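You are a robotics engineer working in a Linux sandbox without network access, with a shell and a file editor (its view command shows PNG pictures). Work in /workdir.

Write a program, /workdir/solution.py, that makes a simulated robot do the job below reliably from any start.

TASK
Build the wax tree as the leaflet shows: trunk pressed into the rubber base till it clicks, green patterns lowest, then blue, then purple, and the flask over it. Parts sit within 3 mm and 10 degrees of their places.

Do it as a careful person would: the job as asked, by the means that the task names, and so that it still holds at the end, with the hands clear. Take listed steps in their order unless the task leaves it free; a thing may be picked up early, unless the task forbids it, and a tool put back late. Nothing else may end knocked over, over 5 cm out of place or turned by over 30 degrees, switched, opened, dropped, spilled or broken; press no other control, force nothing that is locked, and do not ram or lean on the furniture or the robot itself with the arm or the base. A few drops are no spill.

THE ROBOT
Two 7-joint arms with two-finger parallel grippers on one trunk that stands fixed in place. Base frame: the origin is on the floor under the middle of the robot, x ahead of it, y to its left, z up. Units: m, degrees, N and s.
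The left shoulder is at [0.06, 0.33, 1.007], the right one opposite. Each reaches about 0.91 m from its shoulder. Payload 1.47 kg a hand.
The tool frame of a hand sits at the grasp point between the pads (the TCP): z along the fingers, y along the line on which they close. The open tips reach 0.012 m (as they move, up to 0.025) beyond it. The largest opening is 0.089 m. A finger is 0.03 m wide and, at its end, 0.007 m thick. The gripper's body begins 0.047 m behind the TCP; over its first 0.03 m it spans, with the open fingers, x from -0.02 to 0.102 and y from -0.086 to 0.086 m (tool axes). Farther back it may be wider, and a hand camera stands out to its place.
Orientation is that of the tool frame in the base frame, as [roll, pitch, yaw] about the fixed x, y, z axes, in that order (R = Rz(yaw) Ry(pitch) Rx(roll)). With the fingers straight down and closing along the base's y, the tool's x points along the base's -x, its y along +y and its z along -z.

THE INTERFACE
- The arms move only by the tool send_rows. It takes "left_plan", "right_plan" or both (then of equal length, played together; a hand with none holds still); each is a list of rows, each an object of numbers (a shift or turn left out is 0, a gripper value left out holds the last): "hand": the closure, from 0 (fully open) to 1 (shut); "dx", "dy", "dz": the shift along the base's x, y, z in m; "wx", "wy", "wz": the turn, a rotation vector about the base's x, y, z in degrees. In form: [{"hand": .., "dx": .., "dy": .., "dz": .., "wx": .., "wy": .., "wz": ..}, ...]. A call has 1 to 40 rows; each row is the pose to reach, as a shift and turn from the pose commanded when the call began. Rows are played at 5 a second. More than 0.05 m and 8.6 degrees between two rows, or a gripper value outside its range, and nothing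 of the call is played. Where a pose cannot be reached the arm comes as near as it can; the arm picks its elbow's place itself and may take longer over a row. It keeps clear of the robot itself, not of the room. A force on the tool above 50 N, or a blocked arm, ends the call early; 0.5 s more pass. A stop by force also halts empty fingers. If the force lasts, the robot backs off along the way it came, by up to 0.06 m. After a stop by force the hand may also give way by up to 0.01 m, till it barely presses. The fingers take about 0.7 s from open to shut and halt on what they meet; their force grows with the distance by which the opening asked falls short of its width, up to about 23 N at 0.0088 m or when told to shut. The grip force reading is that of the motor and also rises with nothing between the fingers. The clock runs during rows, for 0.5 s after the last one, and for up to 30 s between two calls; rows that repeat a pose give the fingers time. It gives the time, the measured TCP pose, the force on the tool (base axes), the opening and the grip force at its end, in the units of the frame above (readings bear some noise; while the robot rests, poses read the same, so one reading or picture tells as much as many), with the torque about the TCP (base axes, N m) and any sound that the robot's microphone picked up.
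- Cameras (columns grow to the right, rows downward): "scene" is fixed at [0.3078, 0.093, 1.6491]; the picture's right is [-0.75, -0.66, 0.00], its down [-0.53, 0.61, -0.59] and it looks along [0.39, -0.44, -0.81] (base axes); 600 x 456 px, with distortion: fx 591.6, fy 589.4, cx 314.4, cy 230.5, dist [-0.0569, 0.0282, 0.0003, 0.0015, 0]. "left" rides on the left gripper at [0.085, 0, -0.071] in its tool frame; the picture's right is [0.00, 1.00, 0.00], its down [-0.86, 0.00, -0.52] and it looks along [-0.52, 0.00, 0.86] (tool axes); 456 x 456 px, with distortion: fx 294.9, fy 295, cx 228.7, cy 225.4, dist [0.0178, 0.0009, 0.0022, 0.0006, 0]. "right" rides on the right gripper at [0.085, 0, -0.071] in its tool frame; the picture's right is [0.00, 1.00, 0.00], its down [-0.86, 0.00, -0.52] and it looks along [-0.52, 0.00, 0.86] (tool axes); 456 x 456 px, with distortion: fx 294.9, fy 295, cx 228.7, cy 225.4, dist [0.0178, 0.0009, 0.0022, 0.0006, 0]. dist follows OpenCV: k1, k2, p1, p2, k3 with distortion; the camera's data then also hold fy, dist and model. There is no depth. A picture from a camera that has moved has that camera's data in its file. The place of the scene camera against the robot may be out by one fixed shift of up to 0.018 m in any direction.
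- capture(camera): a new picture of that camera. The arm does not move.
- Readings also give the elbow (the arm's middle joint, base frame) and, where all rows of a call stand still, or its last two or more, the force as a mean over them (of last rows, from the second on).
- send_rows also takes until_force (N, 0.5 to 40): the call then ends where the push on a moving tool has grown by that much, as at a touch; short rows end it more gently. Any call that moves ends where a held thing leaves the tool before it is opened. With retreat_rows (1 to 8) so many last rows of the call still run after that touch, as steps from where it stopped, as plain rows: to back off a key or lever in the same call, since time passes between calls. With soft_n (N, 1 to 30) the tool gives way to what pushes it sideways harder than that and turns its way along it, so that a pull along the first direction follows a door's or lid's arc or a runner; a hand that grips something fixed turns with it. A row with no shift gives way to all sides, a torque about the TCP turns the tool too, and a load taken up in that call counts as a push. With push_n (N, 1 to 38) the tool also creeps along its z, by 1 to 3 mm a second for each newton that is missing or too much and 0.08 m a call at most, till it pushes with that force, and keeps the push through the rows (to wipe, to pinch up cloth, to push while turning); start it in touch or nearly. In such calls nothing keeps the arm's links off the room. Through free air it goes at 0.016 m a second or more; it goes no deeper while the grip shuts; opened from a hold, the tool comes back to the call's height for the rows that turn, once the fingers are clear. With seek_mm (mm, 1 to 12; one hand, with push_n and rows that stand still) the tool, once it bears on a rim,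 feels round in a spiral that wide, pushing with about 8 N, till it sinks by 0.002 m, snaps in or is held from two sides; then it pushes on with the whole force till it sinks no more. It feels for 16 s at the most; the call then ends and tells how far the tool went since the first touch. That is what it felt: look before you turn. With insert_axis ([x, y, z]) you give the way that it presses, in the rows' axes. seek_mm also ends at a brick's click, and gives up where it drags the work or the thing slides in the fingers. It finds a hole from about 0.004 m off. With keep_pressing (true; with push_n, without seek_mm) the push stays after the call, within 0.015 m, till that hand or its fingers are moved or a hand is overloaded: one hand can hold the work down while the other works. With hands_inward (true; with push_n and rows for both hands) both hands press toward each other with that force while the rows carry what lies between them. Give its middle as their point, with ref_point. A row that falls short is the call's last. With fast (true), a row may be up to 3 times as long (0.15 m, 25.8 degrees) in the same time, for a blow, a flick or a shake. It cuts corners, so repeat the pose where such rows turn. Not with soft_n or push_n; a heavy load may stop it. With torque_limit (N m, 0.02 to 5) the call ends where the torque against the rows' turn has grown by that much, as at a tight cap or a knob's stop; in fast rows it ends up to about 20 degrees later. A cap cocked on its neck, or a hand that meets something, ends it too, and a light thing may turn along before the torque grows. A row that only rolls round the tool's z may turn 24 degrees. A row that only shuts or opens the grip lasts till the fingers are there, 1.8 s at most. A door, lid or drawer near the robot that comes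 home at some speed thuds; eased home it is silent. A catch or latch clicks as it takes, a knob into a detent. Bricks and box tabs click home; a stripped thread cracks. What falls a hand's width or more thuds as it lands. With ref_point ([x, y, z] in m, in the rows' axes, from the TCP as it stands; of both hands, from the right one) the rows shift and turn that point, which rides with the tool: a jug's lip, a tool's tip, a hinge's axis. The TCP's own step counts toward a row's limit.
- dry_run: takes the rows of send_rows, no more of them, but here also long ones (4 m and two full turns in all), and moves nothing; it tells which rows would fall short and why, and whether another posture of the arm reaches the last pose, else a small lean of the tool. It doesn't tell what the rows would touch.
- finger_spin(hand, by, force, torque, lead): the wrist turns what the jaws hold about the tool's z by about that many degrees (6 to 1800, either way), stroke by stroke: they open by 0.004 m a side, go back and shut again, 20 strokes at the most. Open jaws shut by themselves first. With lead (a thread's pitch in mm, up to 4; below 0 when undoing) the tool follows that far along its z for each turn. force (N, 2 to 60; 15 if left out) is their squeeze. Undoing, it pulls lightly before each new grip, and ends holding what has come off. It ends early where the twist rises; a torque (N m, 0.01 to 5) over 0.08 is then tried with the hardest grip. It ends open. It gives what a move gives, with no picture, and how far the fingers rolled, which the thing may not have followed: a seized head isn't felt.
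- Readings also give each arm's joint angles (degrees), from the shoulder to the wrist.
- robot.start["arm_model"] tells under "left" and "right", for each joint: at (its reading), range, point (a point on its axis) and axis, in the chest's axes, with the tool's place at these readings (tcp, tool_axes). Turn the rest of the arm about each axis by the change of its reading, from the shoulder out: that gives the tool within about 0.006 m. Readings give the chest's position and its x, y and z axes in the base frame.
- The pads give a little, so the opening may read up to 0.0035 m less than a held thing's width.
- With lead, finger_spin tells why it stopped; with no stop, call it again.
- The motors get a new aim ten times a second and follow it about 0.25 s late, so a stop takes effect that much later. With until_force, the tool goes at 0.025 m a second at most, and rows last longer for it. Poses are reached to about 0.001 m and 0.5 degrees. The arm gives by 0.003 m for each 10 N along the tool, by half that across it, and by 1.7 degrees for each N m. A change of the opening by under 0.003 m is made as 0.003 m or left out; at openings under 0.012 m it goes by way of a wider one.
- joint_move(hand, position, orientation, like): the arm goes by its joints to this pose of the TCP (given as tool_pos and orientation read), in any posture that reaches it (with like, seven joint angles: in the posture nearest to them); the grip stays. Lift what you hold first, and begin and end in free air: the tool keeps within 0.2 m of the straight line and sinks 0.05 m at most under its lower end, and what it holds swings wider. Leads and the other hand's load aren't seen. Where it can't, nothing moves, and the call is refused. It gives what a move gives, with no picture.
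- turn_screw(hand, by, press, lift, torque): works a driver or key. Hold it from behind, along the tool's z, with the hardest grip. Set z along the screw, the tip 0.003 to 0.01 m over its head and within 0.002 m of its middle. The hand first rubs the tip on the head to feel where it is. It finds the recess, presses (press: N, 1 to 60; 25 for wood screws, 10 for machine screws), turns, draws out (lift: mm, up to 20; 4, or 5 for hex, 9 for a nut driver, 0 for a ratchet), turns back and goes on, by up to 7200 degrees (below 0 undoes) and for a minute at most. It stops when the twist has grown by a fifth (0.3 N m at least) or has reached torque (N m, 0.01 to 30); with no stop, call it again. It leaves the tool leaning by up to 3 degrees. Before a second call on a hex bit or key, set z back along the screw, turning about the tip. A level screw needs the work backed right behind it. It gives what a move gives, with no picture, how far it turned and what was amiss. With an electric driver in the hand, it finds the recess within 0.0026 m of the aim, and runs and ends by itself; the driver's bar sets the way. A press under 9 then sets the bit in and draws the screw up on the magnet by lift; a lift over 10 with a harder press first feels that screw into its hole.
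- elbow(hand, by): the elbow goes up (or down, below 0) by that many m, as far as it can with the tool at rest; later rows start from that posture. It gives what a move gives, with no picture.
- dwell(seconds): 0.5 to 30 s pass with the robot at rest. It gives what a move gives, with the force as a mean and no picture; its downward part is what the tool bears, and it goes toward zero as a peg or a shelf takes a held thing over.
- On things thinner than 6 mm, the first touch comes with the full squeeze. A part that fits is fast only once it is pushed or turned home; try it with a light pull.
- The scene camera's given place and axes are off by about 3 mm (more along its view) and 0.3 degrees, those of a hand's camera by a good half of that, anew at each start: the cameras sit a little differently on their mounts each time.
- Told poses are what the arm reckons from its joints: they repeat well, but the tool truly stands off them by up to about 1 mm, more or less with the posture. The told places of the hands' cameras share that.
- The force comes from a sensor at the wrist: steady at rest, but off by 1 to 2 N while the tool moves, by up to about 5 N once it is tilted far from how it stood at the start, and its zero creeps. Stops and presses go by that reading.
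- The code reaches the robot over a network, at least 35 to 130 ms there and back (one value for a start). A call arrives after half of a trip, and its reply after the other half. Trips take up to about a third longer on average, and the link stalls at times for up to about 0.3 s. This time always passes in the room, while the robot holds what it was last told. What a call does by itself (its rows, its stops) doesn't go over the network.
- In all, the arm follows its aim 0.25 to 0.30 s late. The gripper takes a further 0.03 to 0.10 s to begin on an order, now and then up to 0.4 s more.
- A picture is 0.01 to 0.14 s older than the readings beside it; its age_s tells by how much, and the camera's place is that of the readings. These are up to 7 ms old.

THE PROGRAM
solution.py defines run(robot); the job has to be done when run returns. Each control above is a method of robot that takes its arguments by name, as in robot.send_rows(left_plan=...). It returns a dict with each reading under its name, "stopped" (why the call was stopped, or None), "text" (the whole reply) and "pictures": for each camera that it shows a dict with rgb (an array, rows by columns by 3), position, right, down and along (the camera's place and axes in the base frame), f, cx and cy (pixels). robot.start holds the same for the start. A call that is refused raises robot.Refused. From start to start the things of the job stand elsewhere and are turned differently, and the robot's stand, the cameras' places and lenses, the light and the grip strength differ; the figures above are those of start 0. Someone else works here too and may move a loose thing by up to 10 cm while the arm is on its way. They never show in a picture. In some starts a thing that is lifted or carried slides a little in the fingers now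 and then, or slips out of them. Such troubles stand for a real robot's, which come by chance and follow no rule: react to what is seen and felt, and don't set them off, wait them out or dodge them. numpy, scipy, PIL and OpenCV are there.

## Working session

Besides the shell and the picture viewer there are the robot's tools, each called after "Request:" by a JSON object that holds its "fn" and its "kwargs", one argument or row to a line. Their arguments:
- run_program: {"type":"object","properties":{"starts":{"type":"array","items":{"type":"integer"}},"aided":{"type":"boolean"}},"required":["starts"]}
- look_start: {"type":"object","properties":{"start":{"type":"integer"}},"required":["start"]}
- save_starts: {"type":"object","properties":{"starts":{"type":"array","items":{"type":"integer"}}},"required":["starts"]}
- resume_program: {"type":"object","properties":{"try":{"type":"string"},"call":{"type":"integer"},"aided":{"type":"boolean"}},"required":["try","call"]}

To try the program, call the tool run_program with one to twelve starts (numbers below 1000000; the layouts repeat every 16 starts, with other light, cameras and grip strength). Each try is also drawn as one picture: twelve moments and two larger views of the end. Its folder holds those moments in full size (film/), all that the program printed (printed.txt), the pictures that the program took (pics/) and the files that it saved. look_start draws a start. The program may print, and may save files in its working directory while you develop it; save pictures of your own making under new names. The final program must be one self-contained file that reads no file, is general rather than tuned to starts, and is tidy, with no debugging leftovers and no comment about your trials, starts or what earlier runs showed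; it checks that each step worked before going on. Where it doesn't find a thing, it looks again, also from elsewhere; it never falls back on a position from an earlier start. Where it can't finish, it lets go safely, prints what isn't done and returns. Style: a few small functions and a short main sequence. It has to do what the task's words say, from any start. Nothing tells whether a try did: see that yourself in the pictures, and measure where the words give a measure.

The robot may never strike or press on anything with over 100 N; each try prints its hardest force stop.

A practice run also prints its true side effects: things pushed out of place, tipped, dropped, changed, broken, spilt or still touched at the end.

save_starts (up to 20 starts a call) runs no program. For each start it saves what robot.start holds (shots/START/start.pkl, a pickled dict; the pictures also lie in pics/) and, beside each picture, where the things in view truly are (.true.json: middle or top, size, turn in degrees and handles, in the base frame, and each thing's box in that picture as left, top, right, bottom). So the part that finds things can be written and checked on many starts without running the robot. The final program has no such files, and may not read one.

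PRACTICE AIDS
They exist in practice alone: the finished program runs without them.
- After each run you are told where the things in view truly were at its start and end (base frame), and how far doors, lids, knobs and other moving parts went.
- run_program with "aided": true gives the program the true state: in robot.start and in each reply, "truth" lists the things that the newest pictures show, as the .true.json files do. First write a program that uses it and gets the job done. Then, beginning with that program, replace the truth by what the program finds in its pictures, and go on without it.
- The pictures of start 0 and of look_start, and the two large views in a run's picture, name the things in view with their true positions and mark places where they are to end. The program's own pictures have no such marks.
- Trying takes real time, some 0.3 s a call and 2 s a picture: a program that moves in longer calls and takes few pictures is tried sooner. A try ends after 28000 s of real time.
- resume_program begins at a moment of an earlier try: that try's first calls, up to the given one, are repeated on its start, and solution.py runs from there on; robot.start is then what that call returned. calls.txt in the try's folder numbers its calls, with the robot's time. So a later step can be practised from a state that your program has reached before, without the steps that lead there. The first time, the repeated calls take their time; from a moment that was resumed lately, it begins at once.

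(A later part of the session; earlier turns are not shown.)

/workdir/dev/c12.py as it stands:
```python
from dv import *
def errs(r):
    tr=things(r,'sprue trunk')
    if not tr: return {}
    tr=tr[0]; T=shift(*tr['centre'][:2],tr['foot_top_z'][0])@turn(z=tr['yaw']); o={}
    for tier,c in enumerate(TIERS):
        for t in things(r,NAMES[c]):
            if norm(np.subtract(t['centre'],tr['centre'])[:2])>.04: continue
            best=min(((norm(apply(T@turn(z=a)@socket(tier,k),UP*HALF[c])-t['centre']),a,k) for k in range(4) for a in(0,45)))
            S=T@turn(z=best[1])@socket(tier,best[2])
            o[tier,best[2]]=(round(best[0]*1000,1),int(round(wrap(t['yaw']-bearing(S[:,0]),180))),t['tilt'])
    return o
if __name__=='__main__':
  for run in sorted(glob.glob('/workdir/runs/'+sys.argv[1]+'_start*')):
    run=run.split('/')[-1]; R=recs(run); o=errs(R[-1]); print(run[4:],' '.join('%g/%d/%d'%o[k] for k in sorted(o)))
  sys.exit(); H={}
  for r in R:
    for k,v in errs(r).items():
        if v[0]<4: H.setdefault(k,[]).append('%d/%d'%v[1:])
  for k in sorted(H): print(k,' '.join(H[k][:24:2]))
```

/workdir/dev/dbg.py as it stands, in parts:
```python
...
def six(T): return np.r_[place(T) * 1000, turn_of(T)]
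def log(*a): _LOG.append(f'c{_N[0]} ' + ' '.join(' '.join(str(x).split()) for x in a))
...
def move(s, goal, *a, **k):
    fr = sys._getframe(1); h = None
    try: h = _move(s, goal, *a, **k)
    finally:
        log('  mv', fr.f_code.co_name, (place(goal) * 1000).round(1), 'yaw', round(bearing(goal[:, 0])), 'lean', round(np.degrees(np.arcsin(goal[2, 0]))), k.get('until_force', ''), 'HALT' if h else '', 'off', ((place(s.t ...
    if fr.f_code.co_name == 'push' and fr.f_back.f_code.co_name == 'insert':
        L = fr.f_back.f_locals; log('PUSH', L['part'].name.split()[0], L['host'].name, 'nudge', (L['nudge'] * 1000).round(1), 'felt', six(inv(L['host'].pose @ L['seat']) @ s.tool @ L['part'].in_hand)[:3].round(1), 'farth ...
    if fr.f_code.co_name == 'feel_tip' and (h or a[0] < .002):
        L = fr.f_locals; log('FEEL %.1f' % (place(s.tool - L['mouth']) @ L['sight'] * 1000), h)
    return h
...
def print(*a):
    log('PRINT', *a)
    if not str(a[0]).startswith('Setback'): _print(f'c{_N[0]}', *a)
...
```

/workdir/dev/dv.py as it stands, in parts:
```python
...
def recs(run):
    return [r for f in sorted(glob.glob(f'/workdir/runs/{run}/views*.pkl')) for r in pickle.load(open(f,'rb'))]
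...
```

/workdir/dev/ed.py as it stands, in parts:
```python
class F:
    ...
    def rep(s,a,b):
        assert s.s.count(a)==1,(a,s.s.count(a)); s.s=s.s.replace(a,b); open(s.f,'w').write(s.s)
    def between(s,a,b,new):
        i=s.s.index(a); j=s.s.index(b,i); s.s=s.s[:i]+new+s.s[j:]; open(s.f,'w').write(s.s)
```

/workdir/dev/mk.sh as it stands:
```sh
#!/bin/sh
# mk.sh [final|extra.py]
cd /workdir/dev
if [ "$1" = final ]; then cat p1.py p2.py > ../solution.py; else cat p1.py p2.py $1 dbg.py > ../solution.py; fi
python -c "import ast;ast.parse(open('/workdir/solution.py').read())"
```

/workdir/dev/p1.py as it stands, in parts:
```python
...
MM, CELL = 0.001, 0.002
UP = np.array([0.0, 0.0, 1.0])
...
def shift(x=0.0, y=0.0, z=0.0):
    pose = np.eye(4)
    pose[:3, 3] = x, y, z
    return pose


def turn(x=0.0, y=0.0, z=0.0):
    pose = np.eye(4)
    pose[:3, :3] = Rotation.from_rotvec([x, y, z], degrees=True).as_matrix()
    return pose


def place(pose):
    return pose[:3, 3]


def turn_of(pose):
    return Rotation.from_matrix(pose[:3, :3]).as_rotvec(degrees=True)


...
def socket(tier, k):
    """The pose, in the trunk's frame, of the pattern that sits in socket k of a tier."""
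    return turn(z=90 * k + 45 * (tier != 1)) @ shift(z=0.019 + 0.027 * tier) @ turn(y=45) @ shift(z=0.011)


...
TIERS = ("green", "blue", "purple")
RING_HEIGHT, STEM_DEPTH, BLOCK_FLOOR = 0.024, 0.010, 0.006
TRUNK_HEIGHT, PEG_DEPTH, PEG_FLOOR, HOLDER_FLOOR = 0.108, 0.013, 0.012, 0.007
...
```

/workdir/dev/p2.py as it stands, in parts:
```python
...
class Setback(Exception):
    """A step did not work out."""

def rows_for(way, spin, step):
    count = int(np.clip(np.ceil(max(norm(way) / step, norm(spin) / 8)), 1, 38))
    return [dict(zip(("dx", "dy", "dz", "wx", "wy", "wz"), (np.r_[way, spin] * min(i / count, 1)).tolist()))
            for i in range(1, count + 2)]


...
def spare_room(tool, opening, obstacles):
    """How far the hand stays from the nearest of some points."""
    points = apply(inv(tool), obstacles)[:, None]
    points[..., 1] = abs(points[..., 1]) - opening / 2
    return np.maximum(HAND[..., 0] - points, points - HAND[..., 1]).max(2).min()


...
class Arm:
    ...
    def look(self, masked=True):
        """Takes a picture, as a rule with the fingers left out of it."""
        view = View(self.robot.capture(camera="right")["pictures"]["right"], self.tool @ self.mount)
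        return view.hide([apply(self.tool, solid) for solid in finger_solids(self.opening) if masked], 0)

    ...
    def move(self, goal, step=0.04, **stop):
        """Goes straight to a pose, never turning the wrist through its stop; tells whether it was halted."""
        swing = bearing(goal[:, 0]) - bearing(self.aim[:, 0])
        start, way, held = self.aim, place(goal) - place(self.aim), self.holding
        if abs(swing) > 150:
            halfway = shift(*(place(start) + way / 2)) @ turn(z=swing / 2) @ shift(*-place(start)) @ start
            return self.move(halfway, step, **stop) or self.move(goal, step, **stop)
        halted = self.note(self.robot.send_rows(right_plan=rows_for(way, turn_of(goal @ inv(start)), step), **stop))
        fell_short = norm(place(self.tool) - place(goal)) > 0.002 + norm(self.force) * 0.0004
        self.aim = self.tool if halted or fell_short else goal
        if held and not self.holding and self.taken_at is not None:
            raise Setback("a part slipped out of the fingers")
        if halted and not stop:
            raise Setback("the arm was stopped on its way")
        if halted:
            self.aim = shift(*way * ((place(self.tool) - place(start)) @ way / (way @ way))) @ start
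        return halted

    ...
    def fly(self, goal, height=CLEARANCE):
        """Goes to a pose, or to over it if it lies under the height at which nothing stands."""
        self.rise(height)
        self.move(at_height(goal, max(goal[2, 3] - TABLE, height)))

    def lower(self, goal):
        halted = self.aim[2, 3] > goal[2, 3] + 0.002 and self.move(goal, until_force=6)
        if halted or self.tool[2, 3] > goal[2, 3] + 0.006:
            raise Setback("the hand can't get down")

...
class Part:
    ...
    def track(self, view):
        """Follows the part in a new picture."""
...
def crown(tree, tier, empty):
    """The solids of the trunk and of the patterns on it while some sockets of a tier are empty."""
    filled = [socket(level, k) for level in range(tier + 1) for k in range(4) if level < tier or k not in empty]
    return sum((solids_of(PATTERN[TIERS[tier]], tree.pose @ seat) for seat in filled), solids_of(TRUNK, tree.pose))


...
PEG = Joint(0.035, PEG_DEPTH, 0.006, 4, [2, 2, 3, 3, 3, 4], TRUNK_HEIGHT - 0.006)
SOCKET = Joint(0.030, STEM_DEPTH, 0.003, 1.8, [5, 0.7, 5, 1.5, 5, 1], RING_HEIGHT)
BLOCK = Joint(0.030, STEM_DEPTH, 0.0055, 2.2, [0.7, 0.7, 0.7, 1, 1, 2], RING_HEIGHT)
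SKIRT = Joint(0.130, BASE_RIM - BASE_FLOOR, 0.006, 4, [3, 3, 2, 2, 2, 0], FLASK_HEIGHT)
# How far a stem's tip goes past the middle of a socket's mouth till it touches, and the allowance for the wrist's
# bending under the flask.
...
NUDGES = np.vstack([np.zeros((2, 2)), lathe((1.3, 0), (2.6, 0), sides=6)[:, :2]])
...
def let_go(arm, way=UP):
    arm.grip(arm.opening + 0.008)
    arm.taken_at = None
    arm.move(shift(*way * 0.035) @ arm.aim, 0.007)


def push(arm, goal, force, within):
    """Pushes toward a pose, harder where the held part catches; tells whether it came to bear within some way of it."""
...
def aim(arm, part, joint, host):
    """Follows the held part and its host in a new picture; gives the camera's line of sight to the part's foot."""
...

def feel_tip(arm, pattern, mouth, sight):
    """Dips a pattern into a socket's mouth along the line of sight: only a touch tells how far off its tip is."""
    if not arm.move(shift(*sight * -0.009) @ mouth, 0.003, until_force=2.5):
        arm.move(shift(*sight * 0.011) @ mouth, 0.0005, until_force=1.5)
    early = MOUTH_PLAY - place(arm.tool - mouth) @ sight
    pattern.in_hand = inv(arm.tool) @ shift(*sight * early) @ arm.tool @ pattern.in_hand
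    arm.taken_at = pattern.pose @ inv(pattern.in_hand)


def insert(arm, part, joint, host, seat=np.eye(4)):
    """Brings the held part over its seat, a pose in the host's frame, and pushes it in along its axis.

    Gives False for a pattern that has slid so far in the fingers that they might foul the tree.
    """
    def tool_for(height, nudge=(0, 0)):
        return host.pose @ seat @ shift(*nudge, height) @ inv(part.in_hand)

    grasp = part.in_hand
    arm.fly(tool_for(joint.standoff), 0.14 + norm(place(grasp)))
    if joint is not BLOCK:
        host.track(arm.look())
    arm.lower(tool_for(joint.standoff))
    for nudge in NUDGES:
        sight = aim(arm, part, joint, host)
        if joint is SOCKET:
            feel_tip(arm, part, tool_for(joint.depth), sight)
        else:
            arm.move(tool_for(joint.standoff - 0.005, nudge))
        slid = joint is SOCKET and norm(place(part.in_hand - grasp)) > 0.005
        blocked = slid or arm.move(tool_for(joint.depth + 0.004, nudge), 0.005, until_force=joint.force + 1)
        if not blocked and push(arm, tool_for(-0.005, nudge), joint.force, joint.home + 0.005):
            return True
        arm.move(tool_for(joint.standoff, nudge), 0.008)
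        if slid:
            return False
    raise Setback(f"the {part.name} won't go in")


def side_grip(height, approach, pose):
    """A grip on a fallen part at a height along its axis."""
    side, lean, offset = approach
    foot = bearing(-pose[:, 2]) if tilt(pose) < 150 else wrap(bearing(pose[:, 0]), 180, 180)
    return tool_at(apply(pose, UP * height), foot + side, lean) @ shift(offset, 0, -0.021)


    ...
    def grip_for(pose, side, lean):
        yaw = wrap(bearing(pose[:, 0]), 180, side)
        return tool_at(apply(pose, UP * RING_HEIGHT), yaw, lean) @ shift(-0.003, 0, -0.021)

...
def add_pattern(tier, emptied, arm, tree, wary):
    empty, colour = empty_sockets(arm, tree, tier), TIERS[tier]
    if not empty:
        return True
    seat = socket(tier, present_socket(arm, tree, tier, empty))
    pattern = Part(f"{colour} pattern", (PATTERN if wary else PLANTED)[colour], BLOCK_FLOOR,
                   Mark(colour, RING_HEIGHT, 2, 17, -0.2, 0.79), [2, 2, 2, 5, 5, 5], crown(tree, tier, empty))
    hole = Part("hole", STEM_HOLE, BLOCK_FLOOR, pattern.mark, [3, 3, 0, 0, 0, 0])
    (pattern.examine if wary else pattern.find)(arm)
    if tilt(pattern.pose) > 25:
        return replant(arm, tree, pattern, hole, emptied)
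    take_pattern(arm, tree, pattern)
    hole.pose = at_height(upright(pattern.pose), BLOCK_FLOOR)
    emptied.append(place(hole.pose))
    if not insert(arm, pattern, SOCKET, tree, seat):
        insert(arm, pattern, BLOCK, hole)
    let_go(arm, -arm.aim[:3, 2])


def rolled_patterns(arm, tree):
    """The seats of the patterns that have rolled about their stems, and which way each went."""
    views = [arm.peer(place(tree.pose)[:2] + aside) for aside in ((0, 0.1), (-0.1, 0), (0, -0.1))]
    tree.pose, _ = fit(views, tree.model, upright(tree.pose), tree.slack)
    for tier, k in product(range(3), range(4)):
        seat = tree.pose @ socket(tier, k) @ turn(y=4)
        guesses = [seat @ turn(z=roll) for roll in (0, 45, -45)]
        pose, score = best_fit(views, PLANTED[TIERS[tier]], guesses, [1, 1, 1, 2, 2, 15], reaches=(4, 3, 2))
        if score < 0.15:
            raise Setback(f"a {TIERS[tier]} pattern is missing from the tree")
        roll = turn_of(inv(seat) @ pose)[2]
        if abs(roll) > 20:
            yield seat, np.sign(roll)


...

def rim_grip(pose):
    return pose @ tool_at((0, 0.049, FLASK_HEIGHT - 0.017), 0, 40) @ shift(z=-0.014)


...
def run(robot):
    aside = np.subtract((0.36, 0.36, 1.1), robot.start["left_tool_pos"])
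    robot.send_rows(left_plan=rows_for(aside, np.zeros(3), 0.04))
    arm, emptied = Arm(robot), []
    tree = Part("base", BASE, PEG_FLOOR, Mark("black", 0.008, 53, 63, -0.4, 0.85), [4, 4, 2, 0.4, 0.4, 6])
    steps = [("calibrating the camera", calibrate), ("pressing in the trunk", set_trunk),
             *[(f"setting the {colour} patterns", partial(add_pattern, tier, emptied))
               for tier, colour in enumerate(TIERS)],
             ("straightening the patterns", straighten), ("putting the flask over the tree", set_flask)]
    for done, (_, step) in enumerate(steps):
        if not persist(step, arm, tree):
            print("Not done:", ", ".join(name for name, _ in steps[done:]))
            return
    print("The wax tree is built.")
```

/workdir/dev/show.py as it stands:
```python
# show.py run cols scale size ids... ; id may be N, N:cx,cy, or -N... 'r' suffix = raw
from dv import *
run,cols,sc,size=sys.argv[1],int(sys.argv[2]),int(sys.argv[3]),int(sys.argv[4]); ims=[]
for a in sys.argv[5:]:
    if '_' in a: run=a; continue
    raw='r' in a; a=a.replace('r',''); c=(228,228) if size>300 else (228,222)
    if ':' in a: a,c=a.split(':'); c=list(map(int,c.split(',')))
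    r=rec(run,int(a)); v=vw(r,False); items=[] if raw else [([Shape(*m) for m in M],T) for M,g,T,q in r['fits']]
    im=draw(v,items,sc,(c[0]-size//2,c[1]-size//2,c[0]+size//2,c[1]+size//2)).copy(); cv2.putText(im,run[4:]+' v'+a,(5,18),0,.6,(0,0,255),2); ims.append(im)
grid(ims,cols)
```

View /workdir/v/m.png

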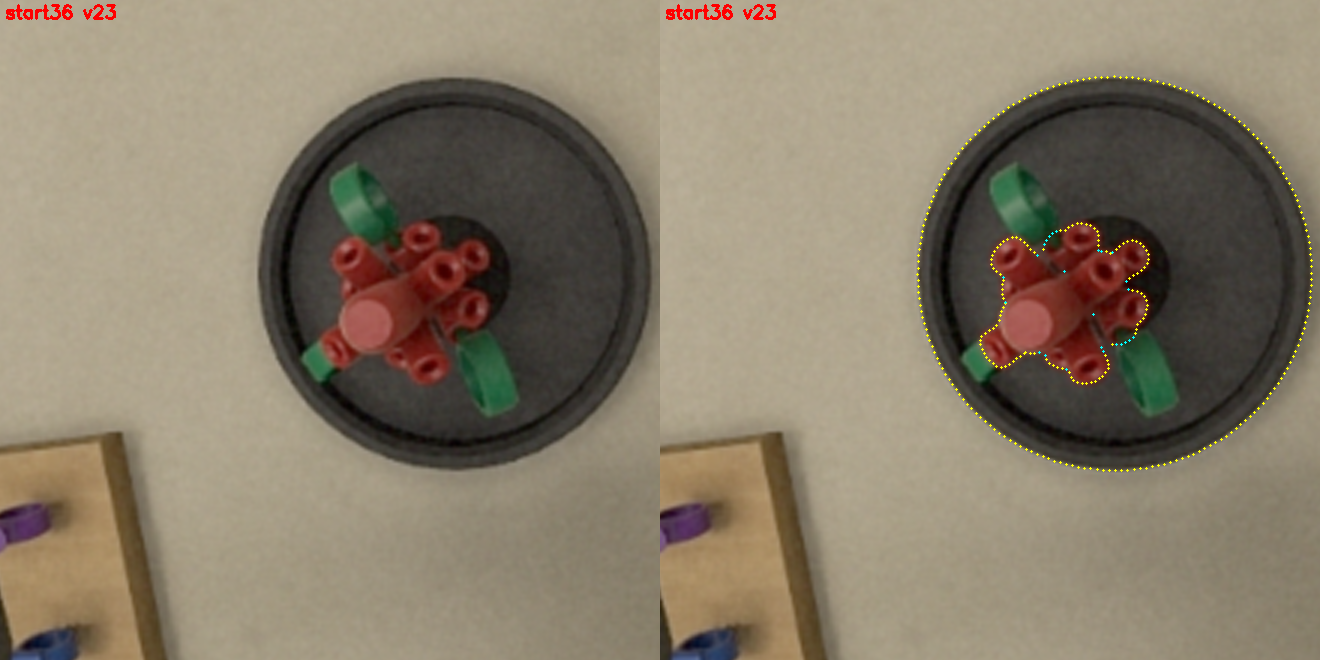

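```bash
cd /workdir/dev; cat > c25.py <<'E'
from c12 import *
import re,collections
S=collections.defaultdict(lambda:[0,0,0,0])
for run in sorted(sum((glob.glob('/workdir/runs/'+a+'_start*') for a in sys.argv[1:]),[])):
    run=run.split('/')[-1]; R=recs(run); L=[l for l in open(f'/workdir/runs/{run}/log.txt') if l[0]=='c']; N=np.array([int(l.split()[0][1:]) for l in L]); last=None
    for i,r in enumerate(R):
        e={k:v for k,v in errs(r).items() if v[0]<4}
        if not e: continue
        if last:
            seg=''.join(l for l,n in zip(L,N) if last[1]<n<r['call']); m=re.findall(r'PUSH (\w+).*?felt \[(.*?)\]',seg)
            kind='rig' if 'RIG' in seg or 'stroke' in seg else 'turn' if 'turn_tree' in seg else m[0][0]+('_in' if float(m[0][1].split()[2])<3.5 else '_caught') if m else 'idle'
            d=[(k,last[0][k][1],v[1]) for k,v in e.items() if k in last[0]]
            s=S[kind]; s[0]+=1; s[1]+=len(d); s[2]+=sum(abs(a-b)>5 for _,a,b in d); big=[x for x in d if abs(x[1])<24<abs(x[2])]; s[3]+=len(big)
            if big and kind!='rig': print(run,kind,big,r['call'])
            for k,v in e.items():
                if k not in seen and abs(v[1])>24 and kind!='rig': print(run,'new',k,v[1],r['call'])
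        else: seen=set()
        seen|=set(e); last=(e,r['call'])
for k,v in S.items(): print(k,v)
E
python c25.py 011 012 018 019 020; grep -h "mv turn_tree" ../runs/018_start3[6-9]/log.txt | grep -v HALT | sed 's/.* f //' | cut -c1-20 | head -5
```

```text
011_start0 idle [((1, 1), -14, 26)] 453
011_start9 purple_in [((1, 1), 2, -47)] 318
018_start36 purple_in [((2, 2), 1, -52)] 371
018_start43 idle [((1, 3), 12, -65)] 497
018_start46 purple_caught [((1, 0), 1, -25), ((1, 3), 5, 38)] 317
019_start36 idle [((2, 2), 11, 34)] 1146
019_start38 idle [((2, 2), -10, -43)] 659
019_start38 idle [((2, 0), 0, -31)] 687
019_start46 idle [((2, 2), 11, 34)] 681
019_start46 idle [((2, 1), -5, 52)] 732
idle [3118, 20545, 130, 7]
green_caught [25, 48, 5, 0]
green_in [93, 185, 47, 0]
blue_in [114, 641, 116, 0]
blue_caught [155, 1043, 15, 0]
purple_in [115, 1081, 163, 2]
flask_caught [40, 480, 12, 0]
flask_in [19, 228, 1, 0]
turn [112, 541, 43, 0]
purple_caught [50, 467, 9, 2]
rig [56, 391, 140, 25]
[ 0.2 -0.1 -1.9] w 0
[ 0.5 0.4 -1.8] w 0.
[ 0. 0.1 -1.4] w 0.0
[ 0.2 0.4 -1.8] w 0.
[ 0. 0.5 -1.5] w 0.0
```

```bash
cd /workdir/dev; cat > c26.py <<'E'
# force left at release (outward, sideways, up) against flips of the other rings
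from c12 import *
import re,collections
D=collections.defaultdict(list)
F=lambda l:np.array(re.search(r' f \[(.*?)\]',l)[1].split(),float)
for run in sorted(sum((glob.glob('/workdir/runs/'+a+'_start*') for a in sys.argv[1:]),[])):
    run=run.split('/')[-1]; R=recs(run); L=[l for l in open(f'/workdir/runs/{run}/log.txt') if l[0]=='c']; N=np.array([int(l.split()[0][1:]) for l in L]); last=None
    for i,r in enumerate(R):
        e={k:v for k,v in errs(r).items() if v[0]<4}
        if not e: continue
        if last:
            S=[l for l,n in zip(L,N) if last[1]<n<r['call']]; seg=''.join(S); m=re.findall(r'PUSH (\w+) base.*?felt \[(.*?)\]',seg)
            if m and m[0][0] in TIERS and 'RIG' not in seg and 'let_go' in seg:
                mv=[l for l in S if ' mv ' in l]; j=next(k for k,l in enumerate(mv) if 'let_go' in l); yaw=float(re.search(r'yaw (\S+)',mv[j])[1])
                f=(F(mv[j-1])-F(mv[j]))@turn(z=yaw+180)[:3,:3]
                d=[(last[0][k][1],v[1]) for k,v in e.items() if k in last[0]]
                D[m[0][0]].append([*f,len(d),sum(abs(a-b)>5 for a,b in d),sum(abs(a)<24<abs(b) for a,b in d),float(m[-1][1].split()[2])])
        last=(e,r['call'])
for c,v in D.items():
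    v=np.array(v); print(c,len(v),'mean',v[:,:3].mean(0),'sd',v[:,:3].std(0),'flips',v[:,4].sum(),'/',v[:,3].sum(),'spins',v[v[:,5]>0,:3],'h %.1f %.1f'%(v[:,6].mean(),v[:,6].std()))
    h=norm(v[:,:2],axis=1)
    for a,b in((0,.5),(.5,.8),(.8,1.1),(1.1,1.4),(1.4,9)):
        s=(h>=a)&(h<b); print('   ',a,b,s.sum(),'%.2f'%(v[s,4].sum()/max(v[s,3].sum(),1)))
E
python c26.py 018 019 020
```

```text
green 58 mean [ 0.4  -0.    0.26] sd [0.26 0.27 0.22] flips 29.0 / 114.0 spins [] h 0.1 0.9
    0 0.5 31 0.24
    0.5 0.8 18 0.28
    0.8 1.1 9 0.26
    1.1 1.4 0 0.00
    1.4 9 0 0.00
blue 67 mean [0.35 0.04 0.21] sd [0.32 0.29 0.25] flips 68.0 / 383.0 spins [] h 0.7 1.1
    0 0.5 27 0.22
    0.5 0.8 31 0.15
    0.8 1.1 9 0.16
    1.1 1.4 0 0.00
    1.4 9 0 0.00
purple 69 mean [0.79 0.02 0.23] sd [0.42 0.31 0.3 ] flips 85.0 / 642.0 spins [[1.28 0.29 0.1 ]] h 1.2 1.0
    0 0.5 13 0.11
    0.5 0.8 17 0.12
    0.8 1.1 14 0.13
    1.1 1.4 20 0.15
    1.4 9 5 0.17
```

```bash
cd /workdir/dev; ./lg 020_start36 194 215 140; ./lg 020_start43 120 131 140;  python show.py 020_start36 3 2 200 32 33r 34 018_start43 77 78r 79r
```

```text
c194 mv lower [ 586.7 -126.4 821.2] yaw 89 lean -10 6  off [ 0. 1. -0.5] f [0.4 0.3 0.6] w 0.0243 0.1
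c195 fit track v32 green q 0.80 at [ 586.3 -124.2 746. ] yaw 88.4 head -132 tilt 0.1 ax 0.00 d [ 2.9 0.4 0. -0.1 -0.1 -0.3]
c196 mv take [ 586.3 -123.5 815.2] yaw 88 lean -10   off [ 0.4 0.6 -0. ] f [0.3 0.2 0.6] w 0.0243 0.0
c197 mv take [ 586.3 -123.5 791.2] yaw 88 lean -10 4  off [0.1 0.7 0.1] f [0.4 0.1 0.1] w 0.0243 0.0
c199 mv take [ 586.3 -123.5 821.2] yaw 88 lean -10   off [ 0.2 0.6 -0.3] f [0.4 0.3 0.3] w 0.008 27.8
c200 mv rise [ 586.3 -123.5 925.6] yaw 88 lean -10   off [-0. 0.4 0.7] f [0.6 0.4 0.3] w 0.008 27.6
c201 mv move [ 631.1 -221.6 925.6] yaw 8 lean -10   off [ 0.2 0.7 -0.3] f [0.4 0.1 0.5] w 0.008 27.9
c202 mv move [ 675.9 -319.7 925.6] yaw -73 lean 35   off [0.5 0.5 0.4] f [0.3 0.5 0.5] w 0.008 27.7
c202 mv fly [ 675.9 -319.7 925.6] yaw -73 lean 35   off [0.5 0.5 0.4] f [0.3 0.5 0.5] w 0.008 27.7
c203 fit track v33 red+black q 0.91 at [ 693.8 -377.2 752.6] yaw 62.3 head -110 tilt 0.1 ax 0.00 d [-0.2 -0. 0.4 0. -0.1 -0.2]
c204 mv lower [ 675.9 -320. 834.1] yaw -73 lean 35 6  off [0.5 0.9 0. ] f [0.3 0.4 1. ] w 0.008 28.6
c205 fit aim v34 green q 0.16 at [ 686. -349.7 793.7] yaw 107.4 head 107 tilt 45.6 ax 0.00 d [ 4.3 -0. -5.7 -0. 0.6 0. ]
c205 PRINT Setback: the green pattern sits badly in the fingers
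c206 mv rise [ 675.9 -320. 931.2] yaw -73 lean 35   off [0.7 0.9 0.3] f [0.6 0.2 0.8] w 0.008 27.7
c207 mv move [ 631.1 -221.8 931.2] yaw 8 lean 35   off [ 0.1 0.8 -0.4] f [-0.8 -0.7 0.3] w 0.008 27.6
c208 mv move [ 586.3 -123.5 931.2] yaw 88 lean -10   off [0.5 0.5 0.4] f [0.5 0.4 0.5] w 0.008 28.1
c208 mv fly [ 586.3 -123.5 931.2] yaw 88 lean -10   off [0.5 0.5 0.4] f [0.5 0.4 0.5] w 0.008 28.1
c209 mv set_down [ 586.3 -123.5 807.2] yaw 88 lean -10 6  off [-0.2 0.2 -0.2] f [0.1 0.5 0.5] w 0.008 28.4
c210 mv push [ 586.3 -123.5 788.2] yaw 88 lean -10 3 HALT off [0.4 0.1 3.3] f [0.4 0.4 1. ] w 0.008 27.7
c212 mv let_go [ 586.3 -123.5 826.5] yaw 88 lean -10   off [0.2 0.7 0.3] f [0.5 0.2 0.5] w 0.0156 0.1
c213 mv rise [ 586.3 -123.5 925. ] yaw 88 lean -10   off [0.4 0.3 0.1] f [0.5 0.3 0.4] w 0.0156 0.1
c214 mv fly [ 663.8 -377.2 925. ] yaw 0 lean 25   off [0.4 0.4 0.3] f [-0.6 -0.3 0.2] w 0.0156 0.0
c120 mv fly [ 611.3 -153.8 925. ] yaw 71 lean -10   off [ 0.6 -0.3 -0.2] f [ 0. 0. -0.2] w 0.0884 0.0
c122 mv lower [ 611.3 -153.8 821.2] yaw 71 lean -10 6  off [-0.3 -0.1 -0. ] f [-0.3 0. -0.2] w 0.0244 0.0
c123 fit track v21 green q 0.97 at [ 611.5 -155.5 746. ] yaw 72.5 head -12 tilt 0.4 ax 0.01 d [-0.9 -0.8 0. 0.4 0. 1.6]
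c124 mv take [ 611.9 -154.9 815.2] yaw 72 lean -10   off [ 0.2 0.1 -0.1] f [-0.2 0.1 0. ] w 0.0244 0.2
c125 mv take [ 611.9 -154.9 791.2] yaw 72 lean -10 4  off [ 0.1 -0.1 -0.1] f [-0.1 -0.1 -0.4] w 0.0244 0.1
c127 mv take [ 611.9 -154.9 821.2] yaw 72 lean -10   off [ 0.1 0.4 -0.2] f [-0.1 0.2 -0.6] w 0.008 28.1
c128 mv rise [ 611.9 -154.9 925.3] yaw 72 lean -10   off [ 0.1 -0.2 -0. ] f [ 0. -0.1 -0.3] w 0.008 27.3
c129 ! send_rows stopped in row 14 (right hand): the held thing left the tool; the commanded pose is now the measured one thud
c129 mv fly [ 689.4 -340.5 925.3] yaw -74 lean 35   off [-22.3 53.8 -0.1] f [-0.1 -0.3 -0.1] w 0.0 20.2
c129 PRINT Setback: a part slipped out of the fingers
c130 mv fly [ 675.2 -399. 925. ] yaw 0 lean 25   off [-0.3 0.2 0.2] f [ 0.3 -0.2 -0.4] w 0.0 20.2
```

View /workdir/v/m.png

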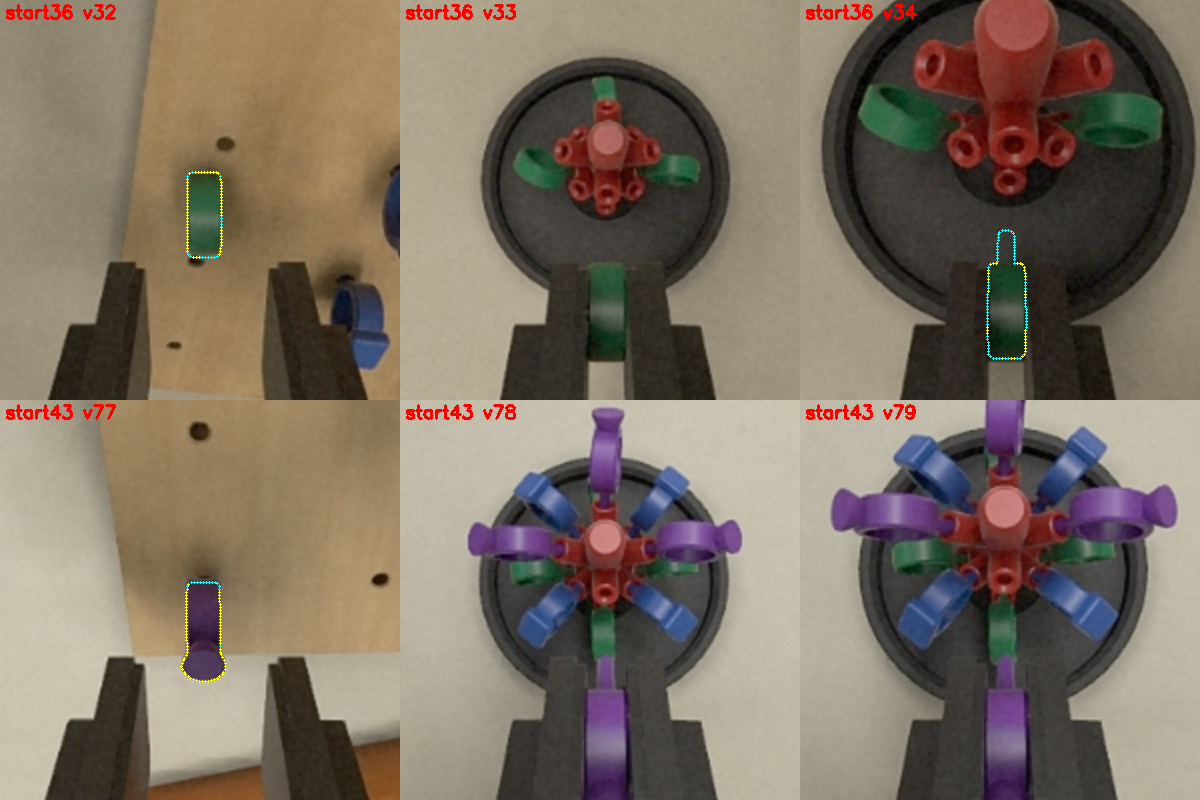

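```bash
cd /workdir/dev; cp p2.py p2_v4.py; cp p1.py p1_v4.py; cat > e32.py <<'E'
from ed import F
f=F('p2.py')
f.between('def rolled_patterns','def rim_grip','')
f.rep('''             ("straightening the patterns", straighten), ("putting''','''             ("putting''')
f.between('def feel_tip','def side_grip','''def insert(arm, part, joint, host, seat=np.eye(4)):
    """Brings the held part over its seat, a pose in the host's frame, and pushes it in along its axis."""
    def tool_for(height, nudge=(0, 0)):
        return host.pose @ seat @ shift(*nudge, height) @ inv(part.in_hand)

    arm.fly(tool_for(joint.standoff), 0.14 + norm(place(part.in_hand)))
    if joint in (PEG, SKIRT):
        host.track(arm.look())
    arm.lower(tool_for(joint.standoff))
    for nudge in NUDGES:
        aim(arm, part, joint, host)
        arm.move(tool_for(joint.standoff - 0.005, nudge))
        blocked = arm.move(tool_for(joint.depth + 0.004, nudge), 0.005, until_force=joint.force + 1)
        at_rest = arm.force
        if not blocked and push(arm, tool_for(-0.005, nudge), joint.force, joint.home + 0.005):
            # Giving way to what force is left keeps the host from rocking back when the fingers open.
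            arm.move(shift(*np.clip(arm.force - at_rest, -1.5, 1.5) * 0.7 * MM) @ arm.aim, 0.0003)
            return
        arm.move(tool_for(joint.standoff, nudge), 0.008)
    raise Setback(f"the {part.name} won't go in")


def feel_tip(arm, pattern, tree, seat):
    """Sets the held pattern's tip on the trunk's top, as no picture tells if it has slid along the line of sight."""
    arm.fly(tree.pose @ seat @ shift(z=SOCKET.standoff) @ inv(pattern.in_hand))
    sight = aim(arm, pattern, SOCKET, tree)
    touch = tree.pose @ shift(*UP * (TRUNK_HEIGHT + TIP_BEVEL) - place(seat)) @ seat @ inv(pattern.in_hand)
    if not (arm.move(shift(*sight * -0.011) @ touch, 0.005, until_force=2.5)
            or arm.move(shift(*sight * 0.016) @ touch, 0.0005, until_force=1.5)):
        raise Setback(f"the {pattern.name} sits badly in the fingers")
    pattern.in_hand = inv(arm.tool) @ shift(*sight * (place(touch - arm.tool) @ sight)) @ arm.tool @ pattern.in_hand
    arm.taken_at = pattern.pose @ inv(pattern.in_hand)


''')
f.between('# How far a stem\'s tip goes past','NUDGES','''# How far a slanted stem reaches below the middle of its tip, and the allowance for the wrist's bending under the flask.
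TIP_BEVEL, FLASK_SAG = 0.0008, (-0.0006, 0.0005)
''')
f.rep('''    if not insert(arm, pattern, SOCKET, tree, seat):
        insert(arm, pattern, BLOCK, hole)
    let_go(arm, -arm.aim[:3, 2])
''','''    feel_tip(arm, pattern, tree, seat)
    if spare_room(tree.pose @ seat @ inv(pattern.in_hand), arm.opening + 0.003, np.vstack(pattern.hidden)) < 0:
        insert(arm, pattern, BLOCK, hole)
        let_go(arm)
        raise Setback(f"the {pattern.name} slid so far that the fingers would foul the tree")
    insert(arm, pattern, SOCKET, tree, seat)
    let_go(arm, -arm.aim[:3, 2])
''')
f.rep('''        fell_short = norm(place(self.tool) - place(goal)) > 0.002 + norm(self.force) * 0.0004
''','''        fell_short = norm(place(self.tool) - place(goal)) > 0.002 + norm(self.force) * 0.0004
''')
f.rep('''        if halted:
            self.aim = shift(*way''','''        if halted and norm(spin) < 1:
            self.aim = shift(*way''')
f.rep('''        start, way, held = self.aim, place(goal) - place(self.aim), self.holding
''','''        start, way, spin, held = self.aim, place(goal - self.aim), turn_of(goal @ inv(self.aim)), self.holding
''')
f.rep('rows_for(way, turn_of(goal @ inv(start)), step)','rows_for(way, spin, step)')
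E
python e32.py; cat ed.py; grep -n "def rim_grip\|def side_grip\|^NUDGES" p2.py; grep -h "commanded" ../runs/020_start38/calls.txt | cut -c1-300 | head -3; head -c 900 ../runs/020_start38/calls.txt
cat > c27.py <<'E'
exec(open('p1.py').read()+open('p2.py').read())
class T: pose=shift(.7,-.4,.752)
for tier in range(3):
    print('tier',tier); pts=np.vstack(crown(T,tier,[0])); w=(.008,.0104,.0097)[tier]
    for dz in (-9,-6,-3,0,3,6):
        print(dz,[round(1000*spare_room(T.pose@socket(tier,0)@inv(shift((3+dx)*MM,0,(21+dz)*MM)@turn(y=190)@shift(z=-RING_HEIGHT)),w+.003,pts)) for dx in (-9,-6,-3,0,3,6,9)])
E
python c27.py
```

```text
class F:
    def __init__(s,f): s.f=f; s.s=open(f).read()
    def rep(s,a,b):
        assert s.s.count(a)==1,(a,s.s.count(a)); s.s=s.s.replace(a,b); open(s.f,'w').write(s.s)
    def between(s,a,b,new):
        i=s.s.index(a); j=s.s.index(b,i); s.s=s.s[:i]+new+s.s[j:]; open(s.f,'w').write(s.s)
251:NUDGES = np.vstack([np.zeros((2, 2)), lathe((1.3, 0), (2.6, 0), sides=6)[:, :2]])
351:def side_grip(height, approach, pose):
569:def rim_grip(pose):
1 2.6 s send_rows
2 6.3 s joint_move
3 6.3 s capture
4 7.8 s joint_move
5 7.9 s capture
6 9.3 s joint_move
7 9.4 s capture
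8 12.7 s send_rows
9 17.7 s send_rows
10 17.7 s capture
11 19.2 s send_rows
12 20.9 s send_rows
13 22.5 s send_rows
14 24.4 s send_rows
15 24.4 s capture
16 25.5 s send_rows
17 28.9 s send_rows
18 30.4 s send_rows
19 32.8 s send_rows
20 34.0 s send_rows
21 35.8 s send_rows
22 35.8 s capture
23 40.4 s send_rows
24 40.5 s capture
25 41.7 s send_rows
26 43.1 s send_rows
27 50.4 s send_rows
28 51.4 s send_rows
29 52.3 s send_rows
30 53.3 s send_rows
31 54.3 s send_rows
32 55.3 s send_rows
33 56.3 s send_rows
34 57.3 s send_rows
35 58.3 s send_rows
36 59.3 s send_rows
37 60.2 s send_rows
38 61.2 s send_rows
39 63.4 s send_rows
40 65.4 s send_rows
41 66.5 s send_rows
42 68.7 s send_rows
43 70.3 s send_rows
44 70.4 s capture
45 71.6 s send_rows
46 73.7 s joint_move
47 73.8 tier 0
-9 [-4, -1, 1, 2, 2, 2, 2]
-6 [-4, -1, 2, 4, 4, 4, 4]
-3 [-4, -1, 2, 5, 7, 7, 7]
0 [-4, -1, 2, 5, 8, 10, 10]
3 [-4, -1, 2, 5, 8, 11, 13]
6 [-3, -1, 2, 5, 8, 11, 14]
tier 1
-9 [-4, -1, 0, 0, 0, 0, 0]
-6 [-4, -1, 2, 3, 3, 3, 3]
-3 [-4, -1, 2, 5, 6, 6, 6]
0 [-4, -1, 2, 5, 8, 9, 9]
3 [-4, -1, 2, 5, 8, 11, 12]
6 [-3, -1, 2, 5, 8, 11, 14]
tier 2
-9 [-2, 0, 1, 2, 2, 2, 2]
-6 [-1, 1, 2, 2, 2, 2, 2]
-3 [0, 2, 4, 5, 5, 5, 5]
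0 [2, 3, 5, 7, 8, 8, 8]
3 [4, 4, 5, 8, 10, 11, 11]
6 [6, 6, 7, 8, 11, 13, 14]
```

```bash
cd /workdir/dev; cat > e33.py <<'E'
from ed import F
f=F('p2.py')
f.rep('np.vstack(pattern.hidden)) < 0:','np.vstack(pattern.hidden)) < -MM:')
f=F('dbg.py')
f.rep("L['mouth']","L['touch']")
E
python e33.py; cp rig2.py rig2_v4.py; cat > rig2.py <<'E'


# ================= test rig: false grips (development builds only)
RIG = dict(slides=(1, 3, 5, 7, 9, 11), seed=2)
_S = dict(placed=0, rng=None, slid=set())
def _rng(arm):
    if _S['rng'] is None: _S['rng'] = np.random.default_rng([RIG['seed'], int(np.sum(arm.robot.start['pictures']['right']['rgb']))])
    return _S['rng']
_take = take
def take(arm, part, grip_for, *a, **k):
    if 'pattern' in part.name and _S['placed'] in RIG['slides'] and _S['placed'] not in _S['slid']:
        _S['slid'].add(_S['placed']); r = _rng(arm); ang = r.uniform(0, 6.28); d = r.uniform(.003, .009); th = r.uniform(-6, 6)
        off = shift(d * np.cos(ang), 0, d * np.sin(ang) + .021) @ turn(y=th) @ shift(z=-.021); log('PRINT RIG slide %.1f %.1f %.0f' % (-d * np.cos(ang) * 1e3, -d * np.sin(ang) * 1e3, -th))
        _take(arm, part, lambda p: grip_for(p) @ off, *a, **k); part.in_hand = off @ part.in_hand; arm.taken_at = arm.taken_at @ inv(off)
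    else: _take(arm, part, grip_for, *a, **k)
_insert = insert
def _rig_insert(arm, part, joint, host, seat=np.eye(4)):
    _insert(arm, part, joint, host, seat)
    if joint is SOCKET: _S['placed'] += 1
insert = _rig_insert
E
./mk.sh rig2.py; python -m pyflakes ../solution.py 2>&1 | head
```

```text
python3.13: No module named pyflakes
```

Request:
{"fn": "run_program", "kwargs": {
  "starts": [36,37,38,39],
  "aided": true
}}

```text
start 36: the program ran to its end; ended at 54 s after 27 calls; force stops 0; side effects: tr trunk is still touched; picture: runs/021_start36/film.png
truly, at the start (base frame, m): rubber sprue base middle [0.688, -0.374, 0.752], turned -56.0 degrees; wax band pattern middle [0.6, -0.072, 0.763], turned -102.0 degrees; wax band pattern middle [0.592, -0.114, 0.763], turned -102.0 degrees; wax band pattern middle [0.583, -0.155, 0.763], turned -102.0 degrees; wax band pattern middle [0.575, -0.196, 0.763], turned -102.0 degrees; wax signet pattern middle [0.645, -0.082, 0.764], turned -102.0 degrees; wax signet pattern middle [0.637, -0.123, 0.764], turned -102.0 degrees; wax signet pattern middle [0.628, -0.164, 0.764], turned -102.0 degrees; wax signet pattern middle [0.62, -0.205, 0.764], turned -102.0 degrees; wax bezel pattern middle [0.69, -0.091, 0.766], turned -102.0 degrees; wax bezel pattern middle [0.682, -0.132, 0.766], turned -102.0 degrees; wax bezel pattern middle [0.673, -0.173, 0.766], turned -102.0 degrees; wax bezel pattern middle [0.665, -0.214, 0.766], turned -102.0 degrees; casting flask middle [0.68, -0.67, 0.805], turned -67.0 degrees; wax sprue trunk middle [0.599, -0.549, 0.801], turned -93.0 degrees; trunk holder middle [0.599, -0.549, 0.75], turned -93.0 degrees
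truly, at the end (base frame, m): rubber sprue base middle [0.688, -0.374, 0.752], turned -56.0 degrees; wax band pattern middle [0.6, -0.072, 0.763], turned -102.0 degrees; wax band pattern middle [0.592, -0.114, 0.763], turned -102.0 degrees; wax band pattern middle [0.583, -0.155, 0.763], turned -102.0 degrees; wax band pattern middle [0.575, -0.196, 0.763], turned -102.0 degrees; wax signet pattern middle [0.645, -0.082, 0.764], turned -102.0 degrees; wax signet pattern middle [0.637, -0.123, 0.764], turned -102.0 degrees; wax signet pattern middle [0.628, -0.164, 0.764], turned -102.0 degrees; wax signet pattern middle [0.62, -0.205, 0.764], turned -102.0 degrees; wax bezel pattern middle [0.69, -0.091, 0.766], turned -102.0 degrees; wax bezel pattern middle [0.682, -0.132, 0.766], turned -102.0 degrees; wax bezel pattern middle [0.673, -0.173, 0.766], turned -102.0 degrees; wax bezel pattern middle [0.665, -0.214, 0.766], turned -102.0 degrees; casting flask middle [0.68, -0.67, 0.805], turned -67.0 degrees; wax sprue trunk middle [0.688, -0.374, 0.807], turned -56.0 degrees; trunk holder middle [0.599, -0.549, 0.75], turned -93.0 degrees
c27 EXC KeyError("local variable ''grasp'' is not defined")
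c27 pics 7 setbacks 0 real s 47

start 37: the program ran to its end; ended at 52 s after 27 calls; force stops 0; side effects: tr trunk is still touched; picture: runs/021_start37/film.png
truly, at the start (base frame, m): rubber sprue base middle [0.687, -0.418, 0.752], turned -83.0 degrees; wax band pattern middle [0.607, -0.126, 0.763], turned -56.0 degrees; wax band pattern middle [0.63, -0.161, 0.763], turned -56.0 degrees; wax band pattern middle [0.654, -0.196, 0.763], turned -56.0 degrees; wax band pattern middle [0.677, -0.231, 0.763], turned -56.0 degrees; wax signet pattern middle [0.645, -0.101, 0.764], turned -56.0 degrees; wax signet pattern middle [0.669, -0.136, 0.764], turned -56.0 degrees; wax signet pattern middle [0.692, -0.171, 0.764], turned -56.0 degrees; wax signet pattern middle [0.715, -0.206, 0.764], turned -56.0 degrees; wax bezel pattern middle [0.684, -0.075, 0.766], turned -56.0 degrees; wax bezel pattern middle [0.707, -0.11, 0.766], turned -56.0 degrees; wax bezel pattern middle [0.73, -0.145, 0.766], turned -56.0 degrees; wax bezel pattern middle [0.753, -0.18, 0.766], turned -56.0 degrees; casting flask middle [0.731, -0.643, 0.805], turned -93.0 degrees; wax sprue trunk middle [0.556, -0.479, 0.801], turned -96.0 degrees; trunk holder middle [0.556, -0.479, 0.75], turned -96.0 degrees
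truly, at the end (base frame, m): rubber sprue base middle [0.687, -0.418, 0.752], turned -83.0 degrees; wax band pattern middle [0.607, -0.126, 0.763], turned -56.0 degrees; wax band pattern middle [0.63, -0.161, 0.763], turned -56.0 degrees; wax band pattern middle [0.654, -0.196, 0.763], turned -56.0 degrees; wax band pattern middle [0.677, -0.231, 0.763], turned -56.0 degrees; wax signet pattern middle [0.645, -0.101, 0.764], turned -56.0 degrees; wax signet pattern middle [0.669, -0.136, 0.764], turned -56.0 degrees; wax signet pattern middle [0.692, -0.171, 0.764], turned -56.0 degrees; wax signet pattern middle [0.715, -0.206, 0.764], turned -56.0 degrees; wax bezel pattern middle [0.684, -0.075, 0.766], turned -56.0 degrees; wax bezel pattern middle [0.707, -0.11, 0.766], turned -56.0 degrees; wax bezel pattern middle [0.73, -0.145, 0.766], turned -56.0 degrees; wax bezel pattern middle [0.753, -0.18, 0.766], turned -56.0 degrees; casting flask middle [0.731, -0.643, 0.805], turned -93.0 degrees; wax sprue trunk middle [0.687, -0.418, 0.807], turned -83.0 degrees; trunk holder middle [0.556, -0.479, 0.75], turned -96.0 degrees
c27 EXC KeyError("local variable ''grasp'' is not defined")
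c27 pics 7 setbacks 0 real s 45

start 38: the program ran to its end; ended at 47 s after 27 calls; force stops 0; side effects: tr trunk is still touched; picture: runs/021_start38/film.png
truly, at the start (base frame, m): rubber sprue base middle [0.665, -0.365, 0.752], turned -122.0 degrees; wax band pattern middle [0.662, -0.084, 0.763], turned -98.0 degrees; wax band pattern middle [0.656, -0.126, 0.763], turned -98.0 degrees; wax band pattern middle [0.65, -0.167, 0.763], turned -98.0 degrees; wax band pattern middle [0.645, -0.209, 0.763], turned -98.0 degrees; wax signet pattern middle [0.708, -0.09, 0.764], turned -98.0 degrees; wax signet pattern middle [0.702, -0.132, 0.764], turned -98.0 degrees; wax signet pattern middle [0.696, -0.174, 0.764], turned -98.0 degrees; wax signet pattern middle [0.69, -0.215, 0.764], turned -98.0 degrees; wax bezel pattern middle [0.753, -0.097, 0.766], turned -98.0 degrees; wax bezel pattern middle [0.747, -0.138, 0.766], turned -98.0 degrees; wax bezel pattern middle [0.741, -0.18, 0.766], turned -98.0 degrees; wax bezel pattern middle [0.736, -0.222, 0.766], turned -98.0 degrees; casting flask middle [0.768, -0.66, 0.805], turned -127.0 degrees; wax sprue trunk middle [0.72, -0.514, 0.801], turned -59.0 degrees; scrap tray middle [0.695, 0.1, 0.754], turned -90.0 degrees
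truly, at the end (base frame, m): rubber sprue base middle [0.665, -0.365, 0.752], turned -122.0 degrees; wax band pattern middle [0.662, -0.084, 0.763], turned -98.0 degrees; wax band pattern middle [0.656, -0.126, 0.763], turned -98.0 degrees; wax band pattern middle [0.65, -0.167, 0.763], turned -98.0 degrees; wax band pattern middle [0.645, -0.209, 0.763], turned -98.0 degrees; wax signet pattern middle [0.708, -0.09, 0.764], turned -98.0 degrees; wax signet pattern middle [0.702, -0.132, 0.764], turned -98.0 degrees; wax signet pattern middle [0.696, -0.174, 0.764], turned -98.0 degrees; wax signet pattern middle [0.69, -0.215, 0.764], turned -98.0 degrees; wax bezel pattern middle [0.753, -0.097, 0.766], turned -98.0 degrees; wax bezel pattern middle [0.747, -0.138, 0.766], turned -98.0 degrees; wax bezel pattern middle [0.741, -0.18, 0.766], turned -98.0 degrees; wax bezel pattern middle [0.736, -0.222, 0.766], turned -98.0 degrees; casting flask middle [0.768, -0.66, 0.805], turned -127.0 degrees; wax sprue trunk middle [0.665, -0.366, 0.817], turned -33.0 degrees; trunk holder middle [0.72, -0.514, 0.75], turned -59.0 degrees
c27 EXC KeyError("local variable ''grasp'' is not defined")
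c27 pics 7 setbacks 0 real s 40

start 39: the program ran to its end; ended at 48 s after 27 calls; force stops 0; side effects: tr trunk is still touched; picture: runs/021_start39/film.png
truly, at the start (base frame, m): rubber sprue base middle [0.678, -0.404, 0.752], turned -61.0 degrees; wax band pattern middle [0.626, -0.05, 0.763], turned -111.0 degrees; wax band pattern middle [0.61, -0.089, 0.763], turned -111.0 degrees; wax band pattern middle [0.595, -0.128, 0.763], turned -111.0 degrees; wax band pattern middle [0.579, -0.167, 0.763], turned -111.0 degrees; wax signet pattern middle [0.668, -0.067, 0.764], turned -111.0 degrees; wax signet pattern middle [0.653, -0.106, 0.764], turned -111.0 degrees; wax signet pattern middle [0.638, -0.145, 0.764], turned -111.0 degrees; wax signet pattern middle [0.622, -0.184, 0.764], turned -111.0 degrees; wax bezel pattern middle [0.711, -0.083, 0.766], turned -111.0 degrees; wax bezel pattern middle [0.696, -0.123, 0.766], turned -111.0 degrees; wax bezel pattern middle [0.68, -0.162, 0.766], turned -111.0 degrees; wax bezel pattern middle [0.665, -0.201, 0.766], turned -111.0 degrees; casting flask middle [0.784, -0.6, 0.805], turned -66.0 degrees; wax sprue trunk middle [0.588, -0.575, 0.801], turned -102.0 degrees; trunk holder middle [0.588, -0.575, 0.75], turned -102.0 degrees
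truly, at the end (base frame, m): rubber sprue base middle [0.678, -0.404, 0.752], turned -61.0 degrees; wax band pattern middle [0.626, -0.05, 0.763], turned -111.0 degrees; wax band pattern middle [0.61, -0.089, 0.763], turned -111.0 degrees; wax band pattern middle [0.595, -0.128, 0.763], turned -111.0 degrees; wax band pattern middle [0.579, -0.167, 0.763], turned -111.0 degrees; wax signet pattern middle [0.668, -0.067, 0.764], turned -111.0 degrees; wax signet pattern middle [0.653, -0.106, 0.764], turned -111.0 degrees; wax signet pattern middle [0.638, -0.145, 0.764], turned -111.0 degrees; wax signet pattern middle [0.622, -0.184, 0.764], turned -111.0 degrees; wax bezel pattern middle [0.711, -0.083, 0.766], turned -111.0 degrees; wax bezel pattern middle [0.696, -0.123, 0.766], turned -111.0 degrees; wax bezel pattern middle [0.68, -0.162, 0.766], turned -111.0 degrees; wax bezel pattern middle [0.665, -0.201, 0.766], turned -111.0 degrees; casting flask middle [0.784, -0.6, 0.805], turned -66.0 degrees; wax sprue trunk middle [0.677, -0.405, 0.819], turned -62.0 degrees; trunk holder middle [0.588, -0.575, 0.75], turned -102.0 degrees
c27 EXC KeyError("local variable ''grasp'' is not defined")
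c27 pics 7 setbacks 0 real s 42
```

```bash
cd /workdir/dev; cat > e34.py <<'E'
from ed import F
f=F('dbg.py')
f.rep(""", 'farther 0', 'hand', six(inv(L['grasp']) @ L['part'].in_hand).round(1))""",""", 'farther 0')""")
E
python e34.py; grep -n "L\[" dbg.py | cut -c1-260; ./mk.sh rig2.py
```

```text
31:        L = fr.f_back.f_locals; log('PUSH', L['part'].name.split()[0], L['host'].name, 'nudge', (L['nudge'] * 1000).round(1), 'felt', six(inv(L['host'].pose @ L['seat']) @ s.tool @ L['part'].in_hand)[:3].round(1), 'farther 0')
33:        L = fr.f_locals; log('FEEL %.1f' % (place(s.tool - L['touch']) @ L['sight'] * 1000), h)
```

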